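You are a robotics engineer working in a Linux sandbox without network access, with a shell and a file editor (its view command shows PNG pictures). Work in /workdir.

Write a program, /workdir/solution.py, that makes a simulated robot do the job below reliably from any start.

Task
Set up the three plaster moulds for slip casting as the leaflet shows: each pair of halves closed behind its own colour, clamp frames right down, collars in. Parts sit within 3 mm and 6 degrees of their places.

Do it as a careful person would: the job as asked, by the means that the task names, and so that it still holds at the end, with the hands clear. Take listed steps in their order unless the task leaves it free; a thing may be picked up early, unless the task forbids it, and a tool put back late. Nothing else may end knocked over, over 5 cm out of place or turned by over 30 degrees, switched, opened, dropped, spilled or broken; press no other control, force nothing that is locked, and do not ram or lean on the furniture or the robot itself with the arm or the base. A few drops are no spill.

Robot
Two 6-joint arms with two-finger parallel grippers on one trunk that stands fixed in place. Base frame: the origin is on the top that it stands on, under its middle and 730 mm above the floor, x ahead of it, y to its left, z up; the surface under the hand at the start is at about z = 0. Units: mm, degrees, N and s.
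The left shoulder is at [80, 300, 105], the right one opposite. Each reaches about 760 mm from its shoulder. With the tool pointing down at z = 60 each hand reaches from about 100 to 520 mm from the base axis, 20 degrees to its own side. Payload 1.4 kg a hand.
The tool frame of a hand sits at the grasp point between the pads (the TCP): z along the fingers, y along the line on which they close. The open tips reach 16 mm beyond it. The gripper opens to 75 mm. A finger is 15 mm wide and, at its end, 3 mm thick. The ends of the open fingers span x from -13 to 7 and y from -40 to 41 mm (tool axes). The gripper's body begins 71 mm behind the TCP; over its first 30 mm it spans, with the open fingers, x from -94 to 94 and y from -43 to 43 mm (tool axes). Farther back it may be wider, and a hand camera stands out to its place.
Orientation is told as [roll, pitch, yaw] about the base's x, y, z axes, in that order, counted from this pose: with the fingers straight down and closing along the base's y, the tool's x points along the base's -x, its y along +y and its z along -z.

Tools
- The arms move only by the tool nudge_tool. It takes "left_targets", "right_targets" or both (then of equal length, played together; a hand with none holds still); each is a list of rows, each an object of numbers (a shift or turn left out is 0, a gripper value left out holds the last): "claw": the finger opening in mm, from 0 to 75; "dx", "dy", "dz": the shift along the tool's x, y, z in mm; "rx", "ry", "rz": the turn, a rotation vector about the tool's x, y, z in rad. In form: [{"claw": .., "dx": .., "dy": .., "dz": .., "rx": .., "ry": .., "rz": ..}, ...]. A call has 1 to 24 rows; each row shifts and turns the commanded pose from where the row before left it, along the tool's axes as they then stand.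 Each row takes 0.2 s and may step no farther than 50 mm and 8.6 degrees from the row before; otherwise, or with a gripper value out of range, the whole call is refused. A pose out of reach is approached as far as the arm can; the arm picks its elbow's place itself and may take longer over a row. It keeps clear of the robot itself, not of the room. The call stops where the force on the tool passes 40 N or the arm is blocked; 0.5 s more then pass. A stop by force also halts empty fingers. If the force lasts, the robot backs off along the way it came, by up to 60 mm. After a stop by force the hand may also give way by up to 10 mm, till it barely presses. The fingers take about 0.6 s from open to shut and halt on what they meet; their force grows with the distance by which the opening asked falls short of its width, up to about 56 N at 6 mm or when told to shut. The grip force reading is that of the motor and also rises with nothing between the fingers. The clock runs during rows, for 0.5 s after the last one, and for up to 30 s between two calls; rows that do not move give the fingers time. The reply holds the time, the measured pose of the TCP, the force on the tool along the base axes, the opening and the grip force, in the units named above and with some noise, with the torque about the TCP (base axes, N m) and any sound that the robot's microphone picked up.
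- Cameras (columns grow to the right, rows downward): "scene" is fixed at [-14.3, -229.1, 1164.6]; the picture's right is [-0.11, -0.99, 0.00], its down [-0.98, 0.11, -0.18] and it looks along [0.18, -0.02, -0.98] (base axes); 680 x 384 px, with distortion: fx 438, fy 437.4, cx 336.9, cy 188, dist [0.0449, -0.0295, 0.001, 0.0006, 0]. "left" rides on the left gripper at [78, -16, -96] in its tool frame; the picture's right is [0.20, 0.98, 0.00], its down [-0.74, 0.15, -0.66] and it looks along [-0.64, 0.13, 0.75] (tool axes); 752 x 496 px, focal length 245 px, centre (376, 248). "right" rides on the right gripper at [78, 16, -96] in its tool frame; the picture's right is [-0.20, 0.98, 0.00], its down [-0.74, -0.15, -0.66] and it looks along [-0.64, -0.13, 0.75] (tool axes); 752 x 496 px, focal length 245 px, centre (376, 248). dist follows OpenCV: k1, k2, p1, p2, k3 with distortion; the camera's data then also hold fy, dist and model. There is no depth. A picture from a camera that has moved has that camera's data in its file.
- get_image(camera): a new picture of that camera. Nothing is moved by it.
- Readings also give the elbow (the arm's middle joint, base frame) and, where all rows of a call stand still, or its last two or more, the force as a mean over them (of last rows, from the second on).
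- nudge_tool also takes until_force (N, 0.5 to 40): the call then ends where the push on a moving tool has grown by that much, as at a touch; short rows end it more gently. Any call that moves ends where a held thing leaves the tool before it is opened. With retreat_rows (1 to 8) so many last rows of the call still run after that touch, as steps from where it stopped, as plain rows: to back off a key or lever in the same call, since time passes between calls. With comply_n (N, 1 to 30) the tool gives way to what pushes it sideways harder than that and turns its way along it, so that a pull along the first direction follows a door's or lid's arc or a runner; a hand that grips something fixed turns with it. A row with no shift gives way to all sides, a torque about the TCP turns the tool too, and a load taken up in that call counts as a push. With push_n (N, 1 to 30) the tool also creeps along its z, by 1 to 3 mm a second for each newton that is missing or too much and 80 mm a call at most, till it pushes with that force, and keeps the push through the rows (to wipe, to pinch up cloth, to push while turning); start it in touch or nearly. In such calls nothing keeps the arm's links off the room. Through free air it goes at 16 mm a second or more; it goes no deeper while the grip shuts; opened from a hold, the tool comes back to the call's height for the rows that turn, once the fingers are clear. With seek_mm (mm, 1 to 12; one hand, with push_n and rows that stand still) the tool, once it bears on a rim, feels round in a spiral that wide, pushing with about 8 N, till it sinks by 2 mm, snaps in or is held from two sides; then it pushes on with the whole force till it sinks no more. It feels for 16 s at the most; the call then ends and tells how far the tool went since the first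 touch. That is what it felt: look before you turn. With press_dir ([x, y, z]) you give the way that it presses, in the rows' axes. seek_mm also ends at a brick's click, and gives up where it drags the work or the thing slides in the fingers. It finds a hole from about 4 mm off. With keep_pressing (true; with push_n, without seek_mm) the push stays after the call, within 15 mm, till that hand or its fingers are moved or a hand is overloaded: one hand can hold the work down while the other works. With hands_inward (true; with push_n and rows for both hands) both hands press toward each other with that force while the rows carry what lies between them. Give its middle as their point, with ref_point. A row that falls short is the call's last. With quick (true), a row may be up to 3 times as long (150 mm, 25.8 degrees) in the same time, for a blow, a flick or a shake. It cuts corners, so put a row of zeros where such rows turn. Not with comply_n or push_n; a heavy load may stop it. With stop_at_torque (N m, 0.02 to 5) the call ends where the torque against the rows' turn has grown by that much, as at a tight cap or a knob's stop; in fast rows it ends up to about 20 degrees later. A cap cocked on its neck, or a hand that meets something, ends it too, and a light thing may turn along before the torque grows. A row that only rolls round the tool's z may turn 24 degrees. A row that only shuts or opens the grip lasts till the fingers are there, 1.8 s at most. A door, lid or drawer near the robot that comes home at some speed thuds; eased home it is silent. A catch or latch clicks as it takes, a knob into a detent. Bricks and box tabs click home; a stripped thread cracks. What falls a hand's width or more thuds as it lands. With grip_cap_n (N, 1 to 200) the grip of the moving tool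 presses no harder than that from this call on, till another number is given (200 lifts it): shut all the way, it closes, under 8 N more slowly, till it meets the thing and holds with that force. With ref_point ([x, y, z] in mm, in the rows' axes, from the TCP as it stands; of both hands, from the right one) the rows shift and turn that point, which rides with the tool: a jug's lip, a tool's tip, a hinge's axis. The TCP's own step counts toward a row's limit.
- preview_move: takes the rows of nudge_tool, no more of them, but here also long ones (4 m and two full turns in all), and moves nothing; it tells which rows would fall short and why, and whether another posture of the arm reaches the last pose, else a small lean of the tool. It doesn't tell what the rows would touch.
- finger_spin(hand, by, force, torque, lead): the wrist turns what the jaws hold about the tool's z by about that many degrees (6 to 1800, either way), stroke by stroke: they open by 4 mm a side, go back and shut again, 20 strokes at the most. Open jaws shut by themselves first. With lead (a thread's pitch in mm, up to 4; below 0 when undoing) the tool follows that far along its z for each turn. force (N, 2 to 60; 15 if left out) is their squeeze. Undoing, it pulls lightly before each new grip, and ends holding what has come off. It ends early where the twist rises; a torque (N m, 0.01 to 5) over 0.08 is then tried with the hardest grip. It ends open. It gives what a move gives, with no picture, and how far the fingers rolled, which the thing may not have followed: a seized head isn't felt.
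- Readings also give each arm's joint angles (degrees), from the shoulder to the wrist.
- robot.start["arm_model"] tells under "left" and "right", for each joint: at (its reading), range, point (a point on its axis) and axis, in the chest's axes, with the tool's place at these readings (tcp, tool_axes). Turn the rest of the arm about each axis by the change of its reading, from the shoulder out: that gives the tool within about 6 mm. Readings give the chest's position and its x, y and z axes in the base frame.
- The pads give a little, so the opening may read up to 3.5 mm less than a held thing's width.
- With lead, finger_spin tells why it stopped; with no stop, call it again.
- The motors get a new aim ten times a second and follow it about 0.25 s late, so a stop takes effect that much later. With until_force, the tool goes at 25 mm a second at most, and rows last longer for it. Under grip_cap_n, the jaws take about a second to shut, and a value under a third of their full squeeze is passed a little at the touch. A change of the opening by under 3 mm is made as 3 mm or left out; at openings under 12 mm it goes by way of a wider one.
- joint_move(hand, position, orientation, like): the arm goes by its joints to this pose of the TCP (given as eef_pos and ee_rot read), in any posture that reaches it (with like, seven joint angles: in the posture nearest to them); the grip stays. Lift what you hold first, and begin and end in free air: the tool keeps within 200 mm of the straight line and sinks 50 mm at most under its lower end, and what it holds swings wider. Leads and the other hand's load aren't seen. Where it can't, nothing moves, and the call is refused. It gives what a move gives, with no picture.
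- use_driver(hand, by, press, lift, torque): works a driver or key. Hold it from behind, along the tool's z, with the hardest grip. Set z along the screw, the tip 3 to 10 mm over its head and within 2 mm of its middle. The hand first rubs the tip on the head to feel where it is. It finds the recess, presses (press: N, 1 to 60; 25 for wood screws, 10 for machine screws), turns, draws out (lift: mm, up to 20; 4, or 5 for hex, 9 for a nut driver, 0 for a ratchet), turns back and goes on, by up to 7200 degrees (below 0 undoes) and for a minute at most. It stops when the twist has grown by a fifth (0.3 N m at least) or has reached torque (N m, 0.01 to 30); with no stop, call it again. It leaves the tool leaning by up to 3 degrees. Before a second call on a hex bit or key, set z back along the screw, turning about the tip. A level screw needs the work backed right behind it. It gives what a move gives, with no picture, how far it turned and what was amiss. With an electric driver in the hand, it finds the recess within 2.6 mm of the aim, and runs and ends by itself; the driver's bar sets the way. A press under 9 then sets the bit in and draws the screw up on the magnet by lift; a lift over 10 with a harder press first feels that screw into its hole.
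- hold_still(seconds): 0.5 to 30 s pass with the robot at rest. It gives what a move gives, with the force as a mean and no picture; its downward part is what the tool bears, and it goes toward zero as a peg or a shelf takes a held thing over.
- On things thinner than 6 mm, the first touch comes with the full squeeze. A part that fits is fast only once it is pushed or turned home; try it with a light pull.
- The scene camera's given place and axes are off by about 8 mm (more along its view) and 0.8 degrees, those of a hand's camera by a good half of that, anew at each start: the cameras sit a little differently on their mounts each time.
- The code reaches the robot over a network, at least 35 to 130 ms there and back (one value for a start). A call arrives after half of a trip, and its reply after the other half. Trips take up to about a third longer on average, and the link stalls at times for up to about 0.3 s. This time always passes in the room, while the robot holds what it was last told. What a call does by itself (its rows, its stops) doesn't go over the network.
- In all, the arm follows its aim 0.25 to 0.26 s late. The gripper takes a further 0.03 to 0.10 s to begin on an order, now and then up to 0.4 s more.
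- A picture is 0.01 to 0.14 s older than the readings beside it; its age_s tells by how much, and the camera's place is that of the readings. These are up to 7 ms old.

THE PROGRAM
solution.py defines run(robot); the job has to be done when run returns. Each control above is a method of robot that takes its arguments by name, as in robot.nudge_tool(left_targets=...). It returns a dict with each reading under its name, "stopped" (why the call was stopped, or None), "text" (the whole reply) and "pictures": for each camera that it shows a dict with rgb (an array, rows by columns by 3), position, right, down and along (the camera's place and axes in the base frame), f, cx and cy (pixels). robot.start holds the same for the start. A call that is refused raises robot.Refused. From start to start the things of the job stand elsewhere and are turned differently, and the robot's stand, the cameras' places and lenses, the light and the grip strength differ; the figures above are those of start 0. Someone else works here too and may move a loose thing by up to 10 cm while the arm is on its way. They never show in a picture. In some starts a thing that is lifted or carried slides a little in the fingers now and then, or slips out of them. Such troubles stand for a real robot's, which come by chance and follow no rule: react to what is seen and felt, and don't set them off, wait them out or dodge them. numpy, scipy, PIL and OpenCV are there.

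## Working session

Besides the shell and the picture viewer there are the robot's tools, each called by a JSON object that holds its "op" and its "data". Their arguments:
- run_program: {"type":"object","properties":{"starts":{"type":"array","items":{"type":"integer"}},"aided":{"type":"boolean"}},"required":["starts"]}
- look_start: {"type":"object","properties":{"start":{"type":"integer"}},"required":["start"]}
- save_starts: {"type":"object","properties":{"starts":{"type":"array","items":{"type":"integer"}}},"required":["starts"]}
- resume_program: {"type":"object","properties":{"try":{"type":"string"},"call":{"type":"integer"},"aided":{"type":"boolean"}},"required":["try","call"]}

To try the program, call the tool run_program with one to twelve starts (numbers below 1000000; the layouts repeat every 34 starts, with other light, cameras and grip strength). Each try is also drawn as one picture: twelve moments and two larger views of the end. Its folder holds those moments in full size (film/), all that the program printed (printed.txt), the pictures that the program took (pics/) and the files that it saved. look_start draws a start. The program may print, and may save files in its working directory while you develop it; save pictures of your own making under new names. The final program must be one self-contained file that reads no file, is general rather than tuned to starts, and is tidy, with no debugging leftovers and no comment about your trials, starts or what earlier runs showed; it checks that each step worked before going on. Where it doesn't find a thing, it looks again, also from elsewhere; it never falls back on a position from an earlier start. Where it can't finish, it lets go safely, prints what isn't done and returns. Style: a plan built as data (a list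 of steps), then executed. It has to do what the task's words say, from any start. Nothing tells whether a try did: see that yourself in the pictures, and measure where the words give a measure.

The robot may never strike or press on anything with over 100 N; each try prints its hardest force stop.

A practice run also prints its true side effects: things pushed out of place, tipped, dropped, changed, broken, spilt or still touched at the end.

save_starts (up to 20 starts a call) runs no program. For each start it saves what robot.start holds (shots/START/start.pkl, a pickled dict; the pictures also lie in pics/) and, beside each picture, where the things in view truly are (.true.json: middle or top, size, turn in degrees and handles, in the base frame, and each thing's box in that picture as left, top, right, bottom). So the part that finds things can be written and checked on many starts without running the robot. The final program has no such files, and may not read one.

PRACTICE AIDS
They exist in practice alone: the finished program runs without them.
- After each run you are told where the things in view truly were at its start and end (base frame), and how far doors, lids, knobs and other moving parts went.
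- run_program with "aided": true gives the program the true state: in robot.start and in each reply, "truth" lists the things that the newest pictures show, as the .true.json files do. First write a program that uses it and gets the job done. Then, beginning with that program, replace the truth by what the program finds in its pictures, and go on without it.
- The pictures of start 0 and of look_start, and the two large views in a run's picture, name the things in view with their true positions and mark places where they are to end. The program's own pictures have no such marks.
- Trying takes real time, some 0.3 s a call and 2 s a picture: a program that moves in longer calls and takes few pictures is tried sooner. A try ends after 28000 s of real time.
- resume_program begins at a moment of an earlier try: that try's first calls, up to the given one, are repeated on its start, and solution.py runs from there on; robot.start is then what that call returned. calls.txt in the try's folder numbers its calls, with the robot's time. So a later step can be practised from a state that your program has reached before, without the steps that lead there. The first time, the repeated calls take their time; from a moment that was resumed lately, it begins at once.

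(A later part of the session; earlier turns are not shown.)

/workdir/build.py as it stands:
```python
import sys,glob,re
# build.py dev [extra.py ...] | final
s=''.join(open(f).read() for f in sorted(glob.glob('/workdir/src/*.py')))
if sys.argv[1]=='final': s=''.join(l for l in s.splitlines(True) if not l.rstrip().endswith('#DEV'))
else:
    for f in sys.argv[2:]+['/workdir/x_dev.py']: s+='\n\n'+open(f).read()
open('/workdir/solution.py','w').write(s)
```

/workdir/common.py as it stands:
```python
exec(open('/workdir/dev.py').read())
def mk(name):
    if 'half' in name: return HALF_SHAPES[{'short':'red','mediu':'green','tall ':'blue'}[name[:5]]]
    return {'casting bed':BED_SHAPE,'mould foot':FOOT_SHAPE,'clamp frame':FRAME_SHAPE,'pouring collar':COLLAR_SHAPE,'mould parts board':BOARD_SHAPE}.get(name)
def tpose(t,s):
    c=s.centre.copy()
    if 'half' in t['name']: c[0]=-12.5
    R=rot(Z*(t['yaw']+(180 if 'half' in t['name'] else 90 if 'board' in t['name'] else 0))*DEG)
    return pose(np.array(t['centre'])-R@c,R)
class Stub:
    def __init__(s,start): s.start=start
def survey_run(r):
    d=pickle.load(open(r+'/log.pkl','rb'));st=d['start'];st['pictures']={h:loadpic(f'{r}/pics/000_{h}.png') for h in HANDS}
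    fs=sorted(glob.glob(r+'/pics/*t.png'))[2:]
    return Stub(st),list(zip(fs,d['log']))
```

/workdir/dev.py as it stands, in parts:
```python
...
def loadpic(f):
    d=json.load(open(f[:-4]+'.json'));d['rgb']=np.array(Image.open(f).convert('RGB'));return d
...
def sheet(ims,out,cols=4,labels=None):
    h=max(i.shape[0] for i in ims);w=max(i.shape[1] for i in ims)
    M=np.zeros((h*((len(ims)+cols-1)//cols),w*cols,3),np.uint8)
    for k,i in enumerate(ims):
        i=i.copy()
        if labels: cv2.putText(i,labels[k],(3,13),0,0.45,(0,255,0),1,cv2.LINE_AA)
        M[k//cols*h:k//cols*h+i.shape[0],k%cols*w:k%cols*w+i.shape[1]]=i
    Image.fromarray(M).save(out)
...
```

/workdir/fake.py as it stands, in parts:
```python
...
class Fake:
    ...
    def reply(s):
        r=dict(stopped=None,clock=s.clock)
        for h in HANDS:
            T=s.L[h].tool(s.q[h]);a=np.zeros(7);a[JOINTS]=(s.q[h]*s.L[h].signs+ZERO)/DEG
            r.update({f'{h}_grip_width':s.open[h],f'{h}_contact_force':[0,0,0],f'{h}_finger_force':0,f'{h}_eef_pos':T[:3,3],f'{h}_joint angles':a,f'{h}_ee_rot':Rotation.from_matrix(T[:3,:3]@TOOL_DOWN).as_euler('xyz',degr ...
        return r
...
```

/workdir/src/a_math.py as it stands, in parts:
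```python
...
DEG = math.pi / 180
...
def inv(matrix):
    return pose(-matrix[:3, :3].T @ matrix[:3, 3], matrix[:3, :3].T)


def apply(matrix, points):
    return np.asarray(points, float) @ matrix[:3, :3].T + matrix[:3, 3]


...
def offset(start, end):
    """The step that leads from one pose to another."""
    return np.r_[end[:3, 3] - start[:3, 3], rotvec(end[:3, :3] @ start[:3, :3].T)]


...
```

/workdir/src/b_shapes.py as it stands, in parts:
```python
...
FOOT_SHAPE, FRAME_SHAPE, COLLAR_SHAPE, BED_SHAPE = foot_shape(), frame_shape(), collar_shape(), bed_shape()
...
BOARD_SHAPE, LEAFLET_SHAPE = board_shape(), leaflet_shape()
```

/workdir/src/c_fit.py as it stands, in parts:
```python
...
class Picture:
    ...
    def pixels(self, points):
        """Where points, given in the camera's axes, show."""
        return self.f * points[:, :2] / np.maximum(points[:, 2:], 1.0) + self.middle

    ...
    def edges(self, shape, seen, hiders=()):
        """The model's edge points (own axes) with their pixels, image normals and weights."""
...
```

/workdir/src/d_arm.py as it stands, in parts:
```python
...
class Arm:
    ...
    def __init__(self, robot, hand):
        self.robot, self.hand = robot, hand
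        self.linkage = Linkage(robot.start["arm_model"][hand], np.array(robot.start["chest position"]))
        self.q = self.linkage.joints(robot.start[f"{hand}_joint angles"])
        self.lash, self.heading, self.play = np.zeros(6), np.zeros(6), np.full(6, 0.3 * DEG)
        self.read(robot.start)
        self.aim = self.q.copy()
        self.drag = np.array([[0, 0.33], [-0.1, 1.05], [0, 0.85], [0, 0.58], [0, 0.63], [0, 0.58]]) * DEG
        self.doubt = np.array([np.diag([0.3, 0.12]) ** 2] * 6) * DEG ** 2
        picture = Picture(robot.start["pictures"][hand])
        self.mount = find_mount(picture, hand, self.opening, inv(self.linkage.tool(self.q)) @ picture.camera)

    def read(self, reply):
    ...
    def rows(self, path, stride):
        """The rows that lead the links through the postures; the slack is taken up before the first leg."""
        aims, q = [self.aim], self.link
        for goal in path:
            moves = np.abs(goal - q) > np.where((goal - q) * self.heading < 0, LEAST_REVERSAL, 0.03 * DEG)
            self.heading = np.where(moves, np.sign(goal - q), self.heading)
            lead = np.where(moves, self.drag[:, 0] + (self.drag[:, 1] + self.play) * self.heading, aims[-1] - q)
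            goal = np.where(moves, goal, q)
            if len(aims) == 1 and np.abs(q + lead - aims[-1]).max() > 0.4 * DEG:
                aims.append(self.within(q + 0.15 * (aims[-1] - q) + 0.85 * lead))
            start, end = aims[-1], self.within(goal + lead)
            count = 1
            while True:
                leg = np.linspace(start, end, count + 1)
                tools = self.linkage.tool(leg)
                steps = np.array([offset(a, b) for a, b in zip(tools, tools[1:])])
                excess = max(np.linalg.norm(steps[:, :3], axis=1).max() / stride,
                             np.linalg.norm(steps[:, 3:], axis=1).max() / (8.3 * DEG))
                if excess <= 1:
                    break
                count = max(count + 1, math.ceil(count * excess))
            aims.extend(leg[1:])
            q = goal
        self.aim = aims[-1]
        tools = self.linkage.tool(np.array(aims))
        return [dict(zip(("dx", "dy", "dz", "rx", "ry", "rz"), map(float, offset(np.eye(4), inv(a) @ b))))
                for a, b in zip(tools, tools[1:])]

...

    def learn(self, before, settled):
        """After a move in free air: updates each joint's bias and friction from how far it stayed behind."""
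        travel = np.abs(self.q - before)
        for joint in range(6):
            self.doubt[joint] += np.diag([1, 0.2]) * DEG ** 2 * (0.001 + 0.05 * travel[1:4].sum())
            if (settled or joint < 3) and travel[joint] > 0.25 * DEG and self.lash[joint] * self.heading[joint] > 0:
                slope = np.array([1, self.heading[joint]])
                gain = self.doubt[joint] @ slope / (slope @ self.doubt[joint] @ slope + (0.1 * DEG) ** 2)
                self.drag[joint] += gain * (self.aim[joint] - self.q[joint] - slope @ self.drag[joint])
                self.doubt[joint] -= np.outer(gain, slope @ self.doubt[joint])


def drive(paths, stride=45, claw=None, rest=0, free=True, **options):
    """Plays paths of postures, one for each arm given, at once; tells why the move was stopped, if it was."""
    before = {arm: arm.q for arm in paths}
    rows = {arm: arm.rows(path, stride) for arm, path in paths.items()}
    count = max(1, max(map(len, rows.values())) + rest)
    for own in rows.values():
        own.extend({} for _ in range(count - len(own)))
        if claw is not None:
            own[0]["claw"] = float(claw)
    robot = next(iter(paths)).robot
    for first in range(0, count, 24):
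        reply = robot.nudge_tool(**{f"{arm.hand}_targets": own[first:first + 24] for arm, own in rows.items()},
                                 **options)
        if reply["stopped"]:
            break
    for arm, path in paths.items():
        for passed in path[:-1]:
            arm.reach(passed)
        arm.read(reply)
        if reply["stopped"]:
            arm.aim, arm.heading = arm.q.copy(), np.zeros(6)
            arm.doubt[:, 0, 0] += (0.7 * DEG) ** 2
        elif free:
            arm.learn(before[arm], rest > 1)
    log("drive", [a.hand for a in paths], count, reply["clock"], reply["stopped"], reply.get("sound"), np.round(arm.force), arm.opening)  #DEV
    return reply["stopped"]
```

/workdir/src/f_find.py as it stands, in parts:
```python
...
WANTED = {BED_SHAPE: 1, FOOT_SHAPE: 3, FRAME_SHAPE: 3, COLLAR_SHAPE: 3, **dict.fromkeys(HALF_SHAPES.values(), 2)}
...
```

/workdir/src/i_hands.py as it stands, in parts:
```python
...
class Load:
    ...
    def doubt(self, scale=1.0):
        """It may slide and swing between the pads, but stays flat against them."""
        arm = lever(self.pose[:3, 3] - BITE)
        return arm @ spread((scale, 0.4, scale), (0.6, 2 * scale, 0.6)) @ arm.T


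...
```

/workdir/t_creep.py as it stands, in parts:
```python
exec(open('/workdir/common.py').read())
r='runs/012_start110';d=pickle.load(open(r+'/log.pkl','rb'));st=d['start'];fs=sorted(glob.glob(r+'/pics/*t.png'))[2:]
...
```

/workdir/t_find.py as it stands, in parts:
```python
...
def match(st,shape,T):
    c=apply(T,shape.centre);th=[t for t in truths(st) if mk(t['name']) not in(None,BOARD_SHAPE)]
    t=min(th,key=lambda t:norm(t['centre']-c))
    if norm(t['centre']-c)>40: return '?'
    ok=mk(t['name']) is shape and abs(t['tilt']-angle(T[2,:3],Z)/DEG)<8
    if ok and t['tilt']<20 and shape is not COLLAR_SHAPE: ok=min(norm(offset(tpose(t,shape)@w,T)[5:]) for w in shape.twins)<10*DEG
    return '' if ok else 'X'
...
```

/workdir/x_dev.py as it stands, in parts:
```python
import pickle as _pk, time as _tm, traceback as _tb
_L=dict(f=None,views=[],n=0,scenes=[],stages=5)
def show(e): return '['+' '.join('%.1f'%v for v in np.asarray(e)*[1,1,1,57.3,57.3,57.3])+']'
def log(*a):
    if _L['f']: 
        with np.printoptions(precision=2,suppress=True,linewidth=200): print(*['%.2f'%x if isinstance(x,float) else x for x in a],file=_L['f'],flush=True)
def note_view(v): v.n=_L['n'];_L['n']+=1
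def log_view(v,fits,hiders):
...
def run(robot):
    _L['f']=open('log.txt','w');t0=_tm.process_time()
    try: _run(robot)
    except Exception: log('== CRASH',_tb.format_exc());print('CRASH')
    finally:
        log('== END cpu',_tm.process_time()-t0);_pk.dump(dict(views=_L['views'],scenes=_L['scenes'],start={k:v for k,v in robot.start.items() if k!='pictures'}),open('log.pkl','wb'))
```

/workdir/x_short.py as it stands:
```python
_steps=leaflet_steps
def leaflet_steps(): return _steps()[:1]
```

```bash
cd /workdir; grep -rh -i -o "short[^.]*\.\|[^.]*keeps clear[^.]*\." runs/00[1-8]*/printed.txt | sort | uniq -c | head; python - <<'EOF'
p='src/d_arm.py';s=open(p).read()
s=s.replace("""    log("drive", [a.hand for a in paths], count, reply["clock"], reply["stopped"], reply.get("sound"), np.round(arm.force), arm.opening)  #DEV
""","""    log_drive(paths, count, reply)  #DEV
""")
s=s.replace("""        self.drag = np.array([[0, 0.33], [-0.1, 1.05], [0, 0.85], [0, 0.58], [0, 0.63], [0, 0.58]]) * DEG
""","""        self.friction = np.array([0.33, 1.05, 0.85, 0.58, 0.63, 0.58]) * DEG
""")
s=s.replace("""self.drag[:, 0] + (self.drag[:, 1] + self.play) * self.heading, aims[-1] - q)""","""(self.friction + self.play) * self.heading, aims[-1] - q)""")
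s=s.replace("""            if len(aims) == 1 and np.abs(q + lead - aims[-1]).max() > 0.4 * DEG:
""","""            if len(aims) == 1 and 0.4 * DEG < np.abs(q + lead - aims[-1]).max() < 4 * DEG:
""")
a=s.index("    def learn(");b=s.index("def drive(")
s=s[:a]+'''    def learn(self, before, settled):
        """After a move in free air: mends the idea of each joint's aim and friction by how far it stayed behind."""
        travel = np.abs(self.q - before)
        for joint, heading in enumerate(self.heading):
            self.doubt[joint] += np.diag([1, 0.05]) * DEG ** 2 * (0.001 + 0.05 * travel[1:4].sum())
            behind = self.aim[joint] - self.q[joint]
            if travel[joint] < 0.25 * DEG or self.lash[joint] * heading <= 0:
                heading = np.sign(behind)
                if abs(behind) < self.friction[joint]:
                    continue
            slope, surprise = np.array([1, heading]), behind - heading * self.friction[joint]
            noise = (0.1 * DEG + (not settled) * min(0.3 * DEG, 0.02 * travel[joint])) ** 2
            self.doubt[joint, 0, 0] += max(0, surprise ** 2 / 3 - noise - slope @ self.doubt[joint] @ slope)
            gain = self.doubt[joint] @ slope / (slope @ self.doubt[joint] @ slope + noise)
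            self.aim[joint] -= gain[0] * surprise
            self.friction[joint] += gain[1] * surprise
            self.doubt[joint] -= np.outer(gain, slope @ self.doubt[joint])


'''+s[b:]
s=s.replace("""        arm.read(reply)
        if reply""","""        arm.read(reply)
        arm.behind = arm.aim - arm.q  #DEV
        if reply""").replace("arm.learn(before[arm], rest > 1)","arm.learn(before[arm], rest > 2)").replace("np.diag([0.3, 0.12]) ** 2","np.diag([0.5, 0.1]) ** 2")
s=s.replace("self.aim = aims[-1]\n","self.aim = aims[-1].copy()\n")
open(p,'w').write(s)
p='x_dev.py';s=open(p).read()
s=s.replace("def note_view","""def log_drive(paths,count,r):
    import re
    t=' | '.join(l for l in r.get('text','').splitlines() if l.strip() and not re.match(r'(left_|right_|clock|chest)',l))
    for a in paths:
        log('  drive',a.hand[0],count,'t%.1f'%r['clock'],'F',np.round(a.force).astype(int),'w%.1f'%a.opening,'behind',(a.behind/DEG).round(1),'h',a.heading.astype(int),t[:400] if t!=_L.get('t') else '');_L['t']=t
        _L['drives'].append(dict(hand=a.hand,q=a.q,behind=a.behind,aim=a.aim.copy(),friction=a.friction.copy(),heading=a.heading,text=r.get('text'),clock=r['clock']))
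def note_view""").replace("scenes=[],","scenes=[],drives=[],").replace("scenes=_L['scenes'],","scenes=_L['scenes'],drives=_L['drives'],")
open(p,'w').write(s)
EOF
python build.py dev x_short.py
```

```text
      1 short': 'row 1 (row 1: joint 4 at its end (1 is at the shoulder); short by 257.
      1 short: row 1 (row 1: joint 4 at its end (1 is at the shoulder); short by 257.
      1 short: row 2, 3 (row 2: joint 4 at its end (1 is at the shoulder); short by 162.
```

{"op": "run_program", "data": {"starts": [110]}}

```text
start 110: the program ran to its end; ended at 233 s after 183 calls; force stops 0; side effects: none; picture: runs/013_start110/film.png
truly, at the start (base frame, mm): casting bed middle [230.0, 2.0, 18.0], turned 171.0 degrees; mould foot middle [-9.0, 137.0, 12.0], turned 5.0 degrees; short mould half middle [227.0, 255.0, 32.0], turned 153.0 degrees; clamp frame middle [205.0, -280.0, 17.0], turned -90.0 degrees; pouring collar middle [419.0, 153.0, 22.0], turned -34.0 degrees; mould foot middle [205.0, -138.0, 21.0], turned 117.0 degrees; tall mould half middle [305.0, -176.0, 44.0], turned 90.0 degrees; tall mould half middle [305.0, 401.0, 44.0], turned -90.0 degrees; clamp frame middle [405.0, -190.0, 17.0], turned -90.0 degrees; pouring collar middle [420.0, 327.0, 22.0], turned 170.0 degrees; mould foot middle [120.0, 433.0, 17.0], turned -137.0 degrees; medium mould half middle [305.0, -256.0, 38.0], turned -134.0 degrees; medium mould half middle [305.0, 343.0, 38.0], turned -90.0 degrees; clamp frame middle [427.0, -289.0, 17.0], turned -143.0 degrees; pouring collar middle [405.0, 400.0, 22.0], turned -90.0 degrees; mould parts board middle [305.0, 50.0, 5.0], turned -90.0 degrees
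truly, at the end (base frame, mm): casting bed middle [231.0, 2.0, 18.0], turned 171.0 degrees; mould foot middle [-9.0, 137.0, 12.0], turned 5.0 degrees; short mould half middle [227.0, 255.0, 32.0], turned 153.0 degrees; short mould half middle [212.0, -367.0, 29.0], turned -129.0 degrees; clamp frame middle [205.0, -280.0, 17.0], turned -90.0 degrees; pouring collar middle [419.0, 153.0, 22.0], turned -34.0 degrees; mould foot middle [231.0, 4.0, 35.0], turned 171.0 degrees; tall mould half middle [305.0, -176.0, 44.0], turned 90.0 degrees; tall mould half middle [305.0, 401.0, 44.0], turned -90.0 degrees; clamp frame middle [405.0, -190.0, 17.0], turned -90.0 degrees; pouring collar middle [420.0, 327.0, 22.0], turned 170.0 degrees; mould foot middle [120.0, 433.0, 17.0], turned -137.0 degrees; medium mould half middle [305.0, -256.0, 38.0], turned -134.0 degrees; medium mould half middle [305.0, 343.0, 38.0], turned -90.0 degrees; clamp frame middle [427.0, -289.0, 17.0], turned -143.0 degrees; pouring collar middle [405.0, 400.0, 22.0], turned -90.0 degrees
```

```bash
cd /workdir; sed -n 20,125p runs/013_start110/log.txt | cut -c1-330 | grep -v "^confirm\|^load"; grep "==" runs/013_start110/log.txt
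```

```text
  drive r 9 t26.2 F [ 1 -1  0] w75.0 behind [ 0.5  0.1 -0.1 -0.2 -0.4  0.6] h [ 1  1  1  1 -1  1] 
  drive l 22 t31.5 F [-1 14 -2] w75.0 behind [-1.3  2.3  0.2 -5.2 -0.9 -2.6] h [ 1  1 -1 -1 -1 -1] left joints allow a turn about the tool's z of: [240.0, 0.0] | right joints allow a turn about the tool's z of: [0.0, -240.0]
  drive r 22 t31.5 F [ -1 -15  -1] w75.0 behind [ 1.7  2.3 -0.1 -5.   0.6  3.6] h [-1  1 -1 -1 -1  1] 
  drive l 10 t34.3 F [1 1 1] w75.0 behind [ 5.   2.  -6.   3.3 -2.5 10.1] h [ 1 -1  1 -1 -1  1] left joints allow a turn about the tool's z of: [140.0, -120.0] | right joints allow a turn about the tool's z of: [130.0, -140.0]
  drive r 10 t34.3 F [ 1 -1  2] w75.0 behind [-3.9  2.9 -5.6  3.2  2.2 -9.4] h [-1 -1  1 -1  1 -1] 
== SCENE missing []
== DO foot of the green mould left True 0.00 [  3. 138.  12.] 0
travel left [array([200., 386., 178.]), array([  5., 156., 120.]), array([  5., 156.,  90.])]
  drive l 17 t68.2 F [ 0 -1  1] w71.0 behind [ 6.1  1.6  1.2 -1.4 -0.6  1.8] h [-1 -1  1 -1 -1 -1] left joints allow a turn about the tool's z of: [250.0, -10.0]
look 22 foot:93 bed:71 board:47 red:42 foot:38
steer [23.1 -8.3 -46.0 1.5 -0.6 4.3] [  7.95   3.85   8.36 -10.52  -0.28   3.64]
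  drive l 8 t70.3 F [ 0 -1  1] w71.0 behind [ 1.4  0.3  2.  -2.1 -0.6  1.6] h [ 1  1  1 -1 -1  1] left hand out of reach, approached as far as the arm can: row 5 (row 5: the arm would meet the robot's body; short by 6.0 mm and 1.0 degrees) | left joints allow a turn about the tool's z of: [0.0, -10.0]
look 23 foot:87 bed:69 board:55 foot:58 foot:15
aligned [1.5 -1.3 -4.6 -0.5 -0.4 -0.4]
steer [1.5 -1.3 -27.6 -0.5 -0.4 -0.4] [-0.01  1.94  5.37 -7.8  -0.44  0.41]
  drive l 6 t71.3 F [-2 -1  2] w71.0 behind [ 0.5  2.5  5.9 -8.1 -1.1  1.1] h [ 1  1  1 -1 -1  1] left hand out of reach, approached as far as the arm can: row 1 (row 1: the arm would meet the robot's body; short by 9.0 mm and 0.0 degrees) | left joints allow a turn about the tool's z of: [0.0, -10.0]
look 24 foot:88 bed:65 board:57 foot:58 foot:20
steer [1.4 -1.5 -27.8 -0.5 -0.6 -0.5] [-0.28  2.12  5.29 -7.85 -0.64  0.18]
  drive l 7 t72.6 F [1 1 1] w71.0 behind [-0.6  2.8  5.8 -7.9 -1.3  0.9] h [-1  1  1 -1 -1  1] left hand out of reach, approached as far as the arm can: row 2 (row 2: the arm would meet the robot's body; short by 8.0 mm and 0.0 degrees) | left joints allow a turn about the tool's z of: [0.0, -10.0]
look 25 foot:88 bed:65 board:53 foot:58 foot:20
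steer [1.6 -1.0 -27.1 -0.2 -0.7 -0.4] [-0.28  2.24  4.99 -7.42 -0.71  0.08]
  drive l 6 t73.6 F [ 1 -1  0] w71.0 behind [-0.8  2.9  5.7 -7.8 -1.3  0.8] h [-1  1  1 -1 -1  1] left hand out of reach, approached as far as the arm can: row 1 (row 1: the arm would meet the robot's body; short by 9.0 mm and 0.0 degrees) | left joints allow a turn about the tool's z of: [0.0, -10.0]
look 26 foot:89 bed:64 board:52 foot:58 foot:19
steer [1.6 -0.9 -27.0 -0.1 -0.8 -0.4] [-0.37  2.33  4.92 -7.34 -0.78  0.01]
  drive l 6 t74.5 F [0 0 0] w71.0 behind [-1.   3.   5.7 -7.8 -1.4  0.7] h [-1  1  1 -1 -1  1] 
look 27 foot:88 bed:64 board:53 foot:18 foot:58
aligned [1.5 -0.9 -27.0 -0.0 -0.8 -0.4]
== TROUBLE the fingers don't get down beside the foot
  drive l 4 t76.2 F [0 0 1] w75.0 behind [-0.8  0.5  0.8 -0.5 -0.7  0.6] h [-1  1  1 -1 -1  1] left joints allow a turn about the tool's z of: [0.0, 0.0]
  drive l 5 t77.7 F [ 0  2 -2] w75.0 behind [-0.3 -0.5 -0.8  1.1 -0.7  0.3] h [ 1 -1 -1  1 -1  1] left joints allow a turn about the tool's z of: [240.0, -10.0]
== DO foot of the blue mould right True 0.00 [ 217. -138.   20.] 0
travel left [array([  9., 152., 120.]), array([190., 409., 200.]), array([190., 409., 200.])]
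  drive l 16 t84.2 F [-1 -2 -2] w75.0 behind [-0.4  0.1 -0.9  0.3  0.4 -0.1] h [ 1  1 -1  1 -1  1] left joints allow a turn about the tool's z of: [110.0, -110.0]
travel right [array([ 198., -389.,  183.]), array([ 211., -147.,  120.]), array([ 211., -147.,  100.])]
  drive r 27 t91.0 F [0 0 0] w71.0 behind [-3.3  2.6  0.1 -1.5  1.8 -1.2] h [ 1  1  1 -1  1 -1] right joints allow a turn about the tool's z of: [200.0, -50.0]
look 28 foot:90 bed:78 board:86 blue:87
steer [18.6 -5.1 -42.7 -1.1 -0.8 -2.9] [-3.57  4.    6.57 -9.99  1.25 -0.65]
  drive r 8 t93.3 F [-1  0  1] w71.0 behind [-0.4  1.1  0.6 -0.9  0.8 -0.6] h [-1  1  1 -1  1 -1] 
look 29 foot:92 bed:75 board:97 blue:85
aligned [2.4 1.2 -0.9 0.1 -0.2 -0.3]
steer [2.4 1.2 -23.9 0.1 -0.2 -0.3] [-0.17  2.18  3.72 -6.12  0.1   0.07]
  drive r 6 t95.4 F [0 0 1] w71.0 behind [-0.5  0.8  0.8 -0.5  0.2 -0.7] h [-1  1  1 -1  1 -1] 
look 30 foot:91 bed:78 board:86 blue:79
aligned [-0.5 -0.5 -1.4 0.0 0.3 -0.2]
  drive r 5 t98.0 F [0 0 3] w55.4 behind [-0.1  0.7  0.7 -0.5  0.5 -0.5] h [-1  1  1 -1  1 -1] 
closed 55.40 [-0.2 -0.0 -1.4 0.0 0.2 -0.0]
  drive r 7 t100.0 F [ 0  1 -2] w55.4 behind [-0.2 -0.7 -1.   0.8  0.5 -0.6] h [-1 -1 -1  1  1 -1] 
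look 31 bed:74 board:89 blue:89 frame:81
travel right [array([239.,  -5.,  71.])]
  drive r 11 t103.2 F [-1 -2 -2] w55.4 behind [ 0.3  1.  -0.8  0.5 -0.3 -0.9] h [ 1  1 -1  1 -1 -1] right joints allow a turn about the tool's z of: [230.0, -10.0]
look 32 bed:86 board:93 red:81
steer [0.3 -1.2 -14.0 -0.4 0.1 0.7] [-0.05  0.74  2.25 -2.61  0.11 -0.67]
  drive r 6 t105.2 F [0 0 0] w55.4 behind [ 0.3  0.9  0.7 -0.6 -0.4 -0.7] h [ 1  1  1 -1 -1 -1] 
look 33 bed:87 board:89 red:82
steer [1.3 0.9 0.5 0.3 -0.2 -0.1] [ 0.    0.    0.   -0.26  0.24  0.03]
  drive r 5 t107.0 F [0 0 1] w55.4 behind [ 0.2  0.8  0.7 -0.4  0.5 -0.4] h [ 1  1  1 -1  1 -1] 
look 34 bed:86 board:93 red:84
aligned [-0.0 -0.1 0.5 0.2 0.2 -0.3]
steer [-0.0 -0.1 -8.0 0.2 0.2 -0.3] [ 0.    1.42  0.   -0.41 -0.04  0.21]
  drive r 5 t108.9 F [-1 -2  4] w55.4 behind [ 0.3  1.6  0.7 -0.9  0.4 -0.5] h [ 1  1  1 -1  1 -1] 
look 35 bed:88 board:91 red:83
pressed 2 [0.2 0.1 -2.7 0.6 -0.1 -0.2]
steer [0.2 0.1 3.8 0.6 -0.1 -0.2] [ 0.   -0.64  0.    0.09  0.04  0.29]
  drive r 5 t110.8 F [ 2  2 -1] w55.4 behind [ 0.3 -1.3  0.6 -0.9  0.4 -0.5] h [ 1 -1  1 -1  1 -1] 
look 36 bed:88 board:93 red:82
steer [0.1 0.1 3.6 0.5 -0.1 -0.3] [ 0.   -0.6   0.    0.12  0.01  0.36]
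  drive r 5 t112.5 F [ 0  1 -1] w55.4 behind [ 0.3 -1.1  0.6  0.4  0.5 -0.4] h [ 1 -1  1  1  1 -1] 
look 37 bed:87 board:93 red:83
steer [0.2 0.8 1.6 0.6 0.0 -0.4] [ 0.   -0.25  0.   -0.12 -0.07  0.38]
  drive r 5 t114.3 F [2 1 0] w55.4 behind [ 0.3 -1.   0.6 -0.3  0.4 -0.4] h [ 1 -1  1 -1  1 -1] 
look 38 bed:86 board:92 red:82
steer [-0.6 -0.4 0.2 0.2 0.3 -0.4] [ 0.    0.    0.    0.12 -0.12  0.35]
  drive r 5 t116.2 F [1 2 0] w55.4 behind [ 0.3 -0.8  0.6  0.7  0.4 -0.4] h [ 1 -1  1  1  1 -1] 
look 39 bed:87 board:94 red:84
steer [-0.6 -0.5 -0.6 0.1 0.4 -0.4] [ 0.    0.    0.    0.13 -0.13  0.38]
  drive r 5 t118.0 F [ 0  1 -2] w55.4 behind [ 0.3 -0.8  0.6  0.4 -0.6 -0.4] h [ 1 -1  1  1 -1 -1] 
look 40 bed:87 board:92 red:80
aligned [-0.1 0.5 -0.6 0.3 0.3 -0.4]
steer [-0.1 0.5 -9.1 0.3 0.3 -0.4] [ 0.    1.59  0.   -0.59 -0.16  0.44]
  drive r 7 t120.2 F [ 0 -1  3] w55.4 behind [ 0.2  1.7  0.6 -0.7 -0.6 -0.5] h [ 1  1  1 -1 -1 -1] 
look 41 bed:88 board:91 red:81
pressed 2 [0.1 -0.6 -2.7 0.5 -0.1 -0.4]
steer [-0.8 -0.4 3.8 0.5 -0.1 -0.4] [ 0.   -0.7   0.    0.28 -0.18  0.46]
  drive r 5 t122.0 F [ 1  2 -1] w55.4 behind [ 0.2 -1.   0.6  0.6 -0.4  0.5] h [ 1 -1  1  1 -1  1] 
look 42 bed:88 board:94 red:84
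aligned [-0.1 0.0 0.8 0.2 -0.1 0.0]
steer [-0.1 0.0 -7.7 0.2 -0.1 0.0] [ 0.    1.37  0.   -0.36 -0.06 -0.02]
  drive r 6 t124.1 F [-1 -1  2] w55.4 behind [ 0.2  1.7  0.6 -0.7 -0.5  0.4] h [ 1  1  1 -1 -1  1] 
== SCENE missing []
== DO foot of the green mould left True 0.00 [  3. 138.  12.] 0
== TROUBLE the fingers don't get down beside the foot
== DO foot of the blue mould right True 0.00 [ 217. -138.   20.] 0
== RESULT foot of the blue mould [0.2 -3.1 2.7 -6.5 0.2 0.2]
== TROUBLE the foot of the blue mould does not sit right
== DO foot of the green mould left True 0.00 [  3. 139.  12.] 0
== TROUBLE the fingers don't get down beside the foot
== DO foot of the green mould left True 0.00 [  3. 139.  12.] 0
== TROUBLE the fingers don't get down beside the foot
== DO foot of the green mould left True 0.00 [  3. 138.  12.] 0
== TROUBLE the fingers don't get down beside the foot
== DO foot of the green mould left True 0.00 [  3. 139.  12.] 0
== TROUBLE the fingers don't get down beside the foot
== END cpu 63.56
```

```bash
cd /workdir; cat > vw.py <<'EOF'
# vw.py run n1,n2,.. [radius|full] [cols] [raw]: overlay of logged fits -> v/a.png
import sys
exec(open('/workdir/common.py').read())
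r=glob.glob(f'/workdir/runs/{sys.argv[1]}*')[0];d=pickle.load(open(r+'/log.pkl','rb'));fs=[f for f in sorted(glob.glob(r+'/pics/*t.png'),key=lambda f:int(os.path.basename(f).split('_')[0])) if not os.path.basename(f).startswith('000')]
names={x.name:x for x in [*WANTED,BOARD_SHAPE]};V={v['n']:v for v in d['views']};ims=[];ns=[int(x) for x in sys.argv[2].split(',')]
R=sys.argv[3] if len(sys.argv)>3 else '110';cols=int(sys.argv[4]) if len(sys.argv)>4 else 2;mode=sys.argv[5] if len(sys.argv)>5 else 'fit'
for n in ns:
    v=V[n];p=Picture(loadpic(fs[n]));items=[(names[f[0]],f[4] if mode=='post' else f[1]) for f in v['fits']]+[(names[a],T) for a,T in v['load']]
    if R=='full': x0,y0,x1,y1=0,0,752,496;sc=1400/cols/752
    else:
        c=p.pixels(apply(inv(v['mount']),[[0,0,22]]))[0];k=int(R);x0,y0=(c-k).astype(int);x1,y1=x0+2*k,y0+2*k;sc=1400/cols/2/k
    im=np.array(Image.fromarray(p.rgb).crop((x0,y0,x1,y1)).resize((round((x1-x0)*sc),round((y1-y0)*sc)),Image.BICUBIC))
    for i,(s,T) in enumerate(items if mode!='raw' else []):
        for q in p.edges(s,T,[it for j,it in enumerate(items) if j!=i and it[0] is not BOARD_SHAPE])[1]:
            cv2.circle(im,tuple(np.round(((q-(x0,y0)+0.5)*sc-0.5)*4).astype(int).tolist()),5 if sc>1.5 else 2,(255,0,255) if i>=len(v['fits']) else (0,255,255),-1,cv2.LINE_AA,2)
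    ims.append(np.ascontiguousarray(im[::-1,::-1]))
sheet(ims,'/workdir/v/a.png',cols,[str(n) for n in ns])
EOF
python vw.py 013_start110 20,21,18,19 full 2 raw; cp v/a.png v/b.png; python vw.py 013_start110 34,35 110 2
```

```text
(no output)
```

View /workdir/v/b.png

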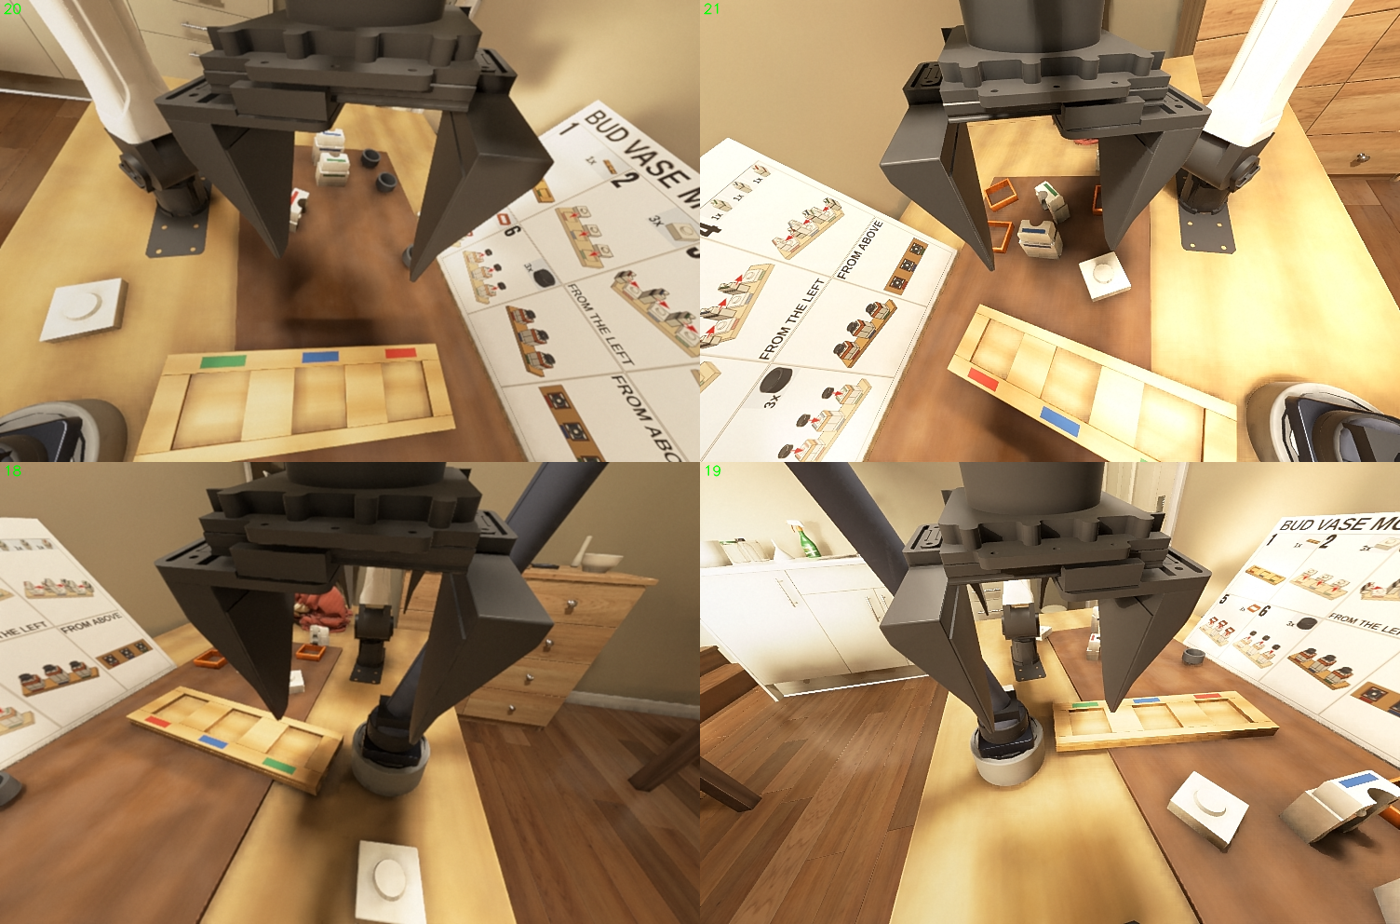

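View /workdir/v/a.png

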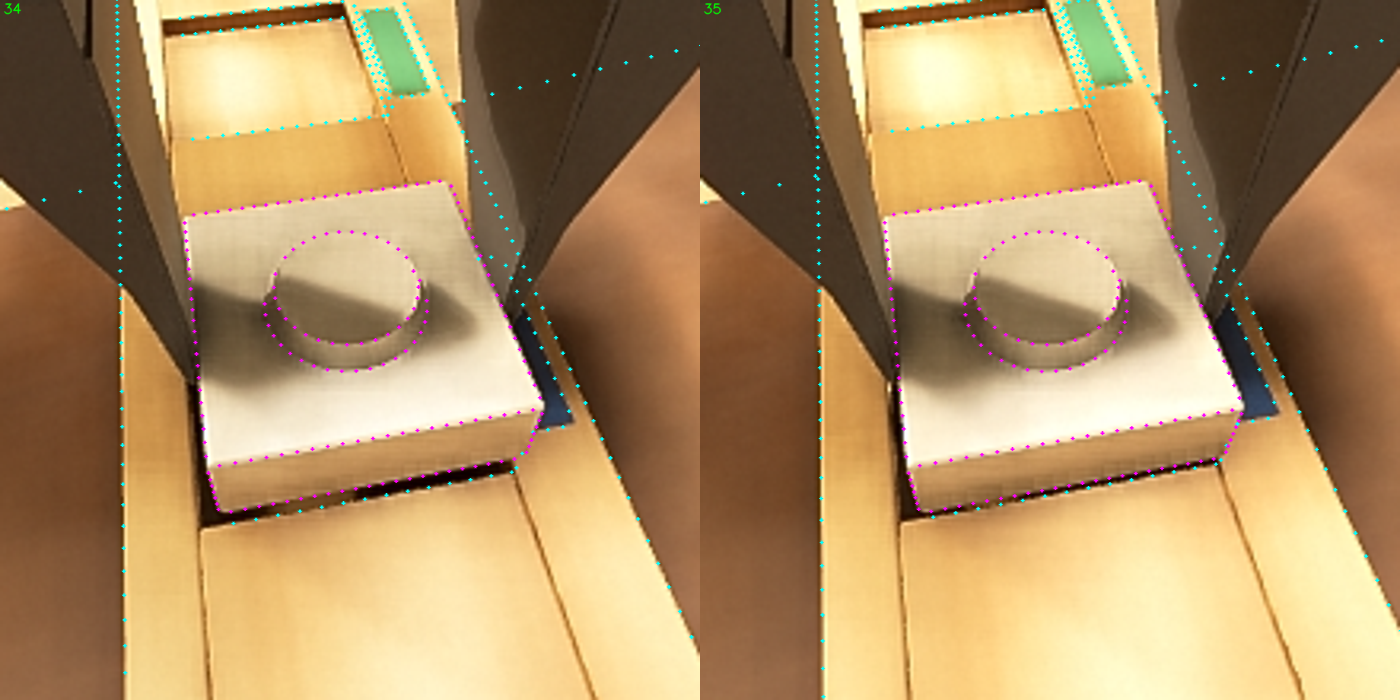

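```bash
cd /workdir; cat > t_rel.py <<'EOF'
import sys
exec(open('/workdir/common.py').read())
r=glob.glob(f'/workdir/runs/{sys.argv[1]}*')[0];d=pickle.load(open(r+'/log.pkl','rb'));a,b=map(int,sys.argv[2].split('-'))
for v in d['views']:
    if a<=v['n']<=b:
        for f in v['fits']:
            if f[0]=='bed':
                sq=lambda T:min((offset(np.eye(4),T@t) for t in FOOT_SHAPE.twins),key=lambda e:abs(e[5]))
                print(v['n'],'fit-post',show(offset(np.eye(4),inv(f[4])@f[1])),[('fit',show(sq(inv(f[1])@T)),'post',show(sq(inv(f[4])@T))) for _,T in v['load']], 'cam',(inv(f[1])[:3,3]).round())
EOF
python t_rel.py 013_start110 28-45; python vw.py 013_start110 35 full 1 post
```

```text
28 fit-post [0.0 -0.2 0.4 -0.0 0.1 -0.1] [] cam [-21. 220. 196.]
29 fit-post [-0.0 -0.3 0.3 -0.1 0.1 -0.1] [] cam [-32. 223. 156.]
30 fit-post [-0.0 -0.4 0.3 -0.1 0.1 -0.2] [] cam [-34. 222. 133.]
31 fit-post [0.1 -0.2 0.2 -0.1 0.0 -0.1] [('fit', '[1.2 141.8 26.4 0.1 0.1 36.5]', 'post', '[1.6 141.7 26.4 0.0 0.2 36.4]')] cam [-35. 222. 159.]
32 fit-post [0.1 0.0 0.1 0.0 -0.1 0.1] [('fit', '[0.5 -1.1 35.4 -0.5 0.1 -0.7]', 'post', '[0.5 -1.1 35.5 -0.4 0.0 -0.7]')] cam [-85.  19. 168.]
33 fit-post [0.0 -0.1 0.1 -0.0 -0.1 0.0] [('fit', '[1.1 1.1 21.0 0.3 -0.1 0.0]', 'post', '[1.1 1.1 21.0 0.3 -0.1 0.1]')] cam [-85.  19. 153.]
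34 fit-post [0.1 -0.1 0.0 0.0 -0.1 0.0] [('fit', '[-0.1 -0.1 20.9 0.1 0.3 0.2]', 'post', '[-0.0 -0.1 21.0 0.1 0.3 0.3]')] cam [-85.  18. 154.]
35 fit-post [-0.0 -0.0 -0.0 -0.0 -0.1 0.0] [('fit', '[0.2 0.2 17.7 0.6 0.0 0.2]', 'post', '[0.2 0.2 17.7 0.6 -0.0 0.2]')] cam [-86.  17. 151.]
36 fit-post [0.0 0.0 0.2 0.1 -0.0 0.0] [('fit', '[0.1 0.2 17.8 0.5 0.0 0.3]', 'post', '[0.1 0.2 17.9 0.5 -0.0 0.3]')] cam [-86.  17. 151.]
37 fit-post [0.0 0.0 0.1 -0.0 -0.0 0.0] [('fit', '[0.0 0.8 19.8 0.6 0.1 0.4]', 'post', '[0.0 0.8 19.9 0.5 0.1 0.4]')] cam [-85.  18. 153.]
38 fit-post [0.0 -0.0 -0.0 0.0 -0.0 0.0] [('fit', '[-0.5 -0.5 21.3 0.1 0.4 0.4]', 'post', '[-0.5 -0.5 21.3 0.1 0.4 0.4]')] cam [-86.  18. 154.]
39 fit-post [0.0 -0.0 0.0 0.0 -0.0 0.0] [('fit', '[-0.5 -0.6 22.1 0.0 0.4 0.4]', 'post', '[-0.5 -0.6 22.1 0.0 0.4 0.4]')] cam [-85.  18. 155.]
40 fit-post [0.0 0.0 0.0 -0.0 -0.0 0.0] [('fit', '[-0.2 0.4 22.1 0.3 0.4 0.4]', 'post', '[-0.2 0.5 22.1 0.3 0.3 0.4]')] cam [-85.  18. 155.]
41 fit-post [-0.0 -0.0 -0.0 0.0 -0.0 0.0] [('fit', '[0.3 -0.6 17.7 0.5 0.0 0.4]', 'post', '[0.2 -0.6 17.7 0.6 -0.0 0.4]')] cam [-85.  17. 151.]
42 fit-post [0.1 0.0 0.1 0.0 -0.0 0.0] [('fit', '[0.9 -0.0 20.7 0.2 -0.0 -0.1]', 'post', '[0.9 0.0 20.7 0.2 -0.0 -0.0]')] cam [-85.  19. 153.]
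43 fit-post [0.0 -0.0 0.1 -0.0 -0.0 0.0] [('fit', '[1.1 -0.3 17.7 0.5 0.0 -0.1]', 'post', '[1.1 -0.4 17.8 0.5 0.0 -0.1]')] cam [-85.  18. 150.]
44 fit-post [0.0 -0.0 0.0 0.0 -0.0 0.0] [('fit', '[-1.6 0.0 24.2 -0.2 1.0 -0.2]', 'post', '[-1.6 -0.0 24.2 -0.2 1.0 -0.2]')] cam [-85.  20. 158.]
45 fit-post [-0.0 -0.0 0.1 -0.0 -0.0 0.0] [('fit', '[0.1 1.0 20.4 0.5 0.4 -0.2]', 'post', '[0.1 0.9 20.4 0.5 0.4 -0.2]')] cam [-85.  19. 153.]
```

View /workdir/v/a.png

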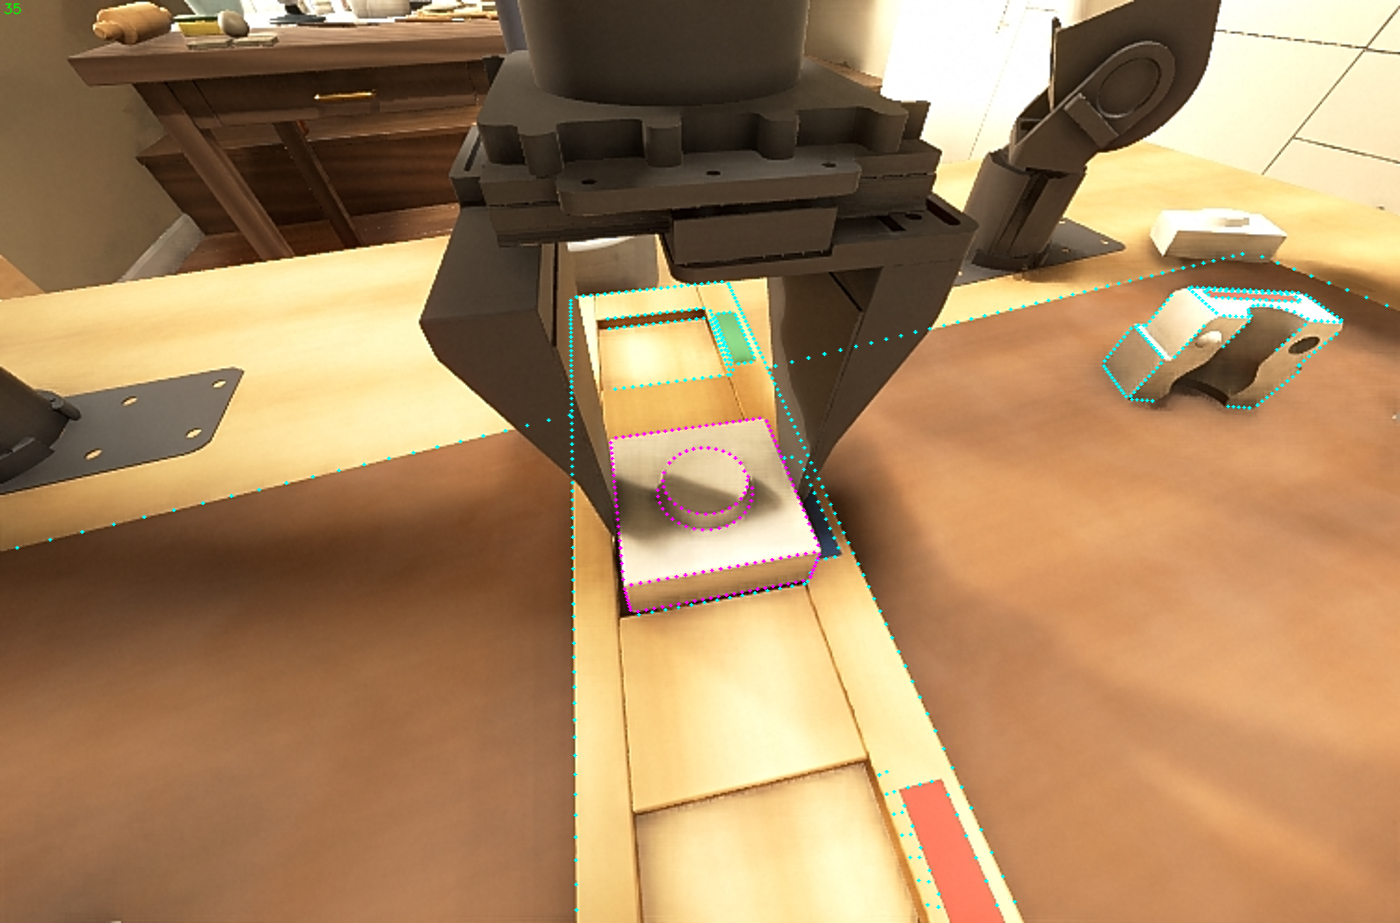

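```bash
cd /workdir; cat > t_rect.py <<'EOF'
import sys
exec(open('/workdir/common.py').read())
r=glob.glob(f'/workdir/runs/{sys.argv[1]}*')[0];d=pickle.load(open(r+'/log.pkl','rb'));fs=[f for f in sorted(glob.glob(r+'/pics/*t.png')) if not os.path.basename(f).startswith('000')]
V={v['n']:v for v in d['views']};ims=[]
for n in map(int,sys.argv[2].split(',')):
    T=[f for f in V[n]['fits'] if f[0]=='bed'][0][1];p=Picture(loadpic(fs[n]));S=4.2
    xs,ys=np.meshgrid(np.arange(-166,166,1/S),np.arange(52,-52,-1/S));P=np.column_stack([xs.ravel(),ys.ravel(),np.full(xs.size,18)])
    im=cv2.remap(p.rgb,p.pixels(apply(T,P)).reshape(*xs.shape,2).astype(np.float32),None,cv2.INTER_CUBIC)
    for q in BED_SHAPE.points[BED_SHAPE.points[:,2]>17]: cv2.circle(im,(round((q[0]+166)*S*4),round((52-q[1])*S*4)),4,(0,0,255),-1,cv2.LINE_AA,2)
    ims.append(im)
sheet(ims,'/workdir/v/a.png',1)
EOF
python t_rect.py 013_start110 32,28,20
```

```text
(no output)
```

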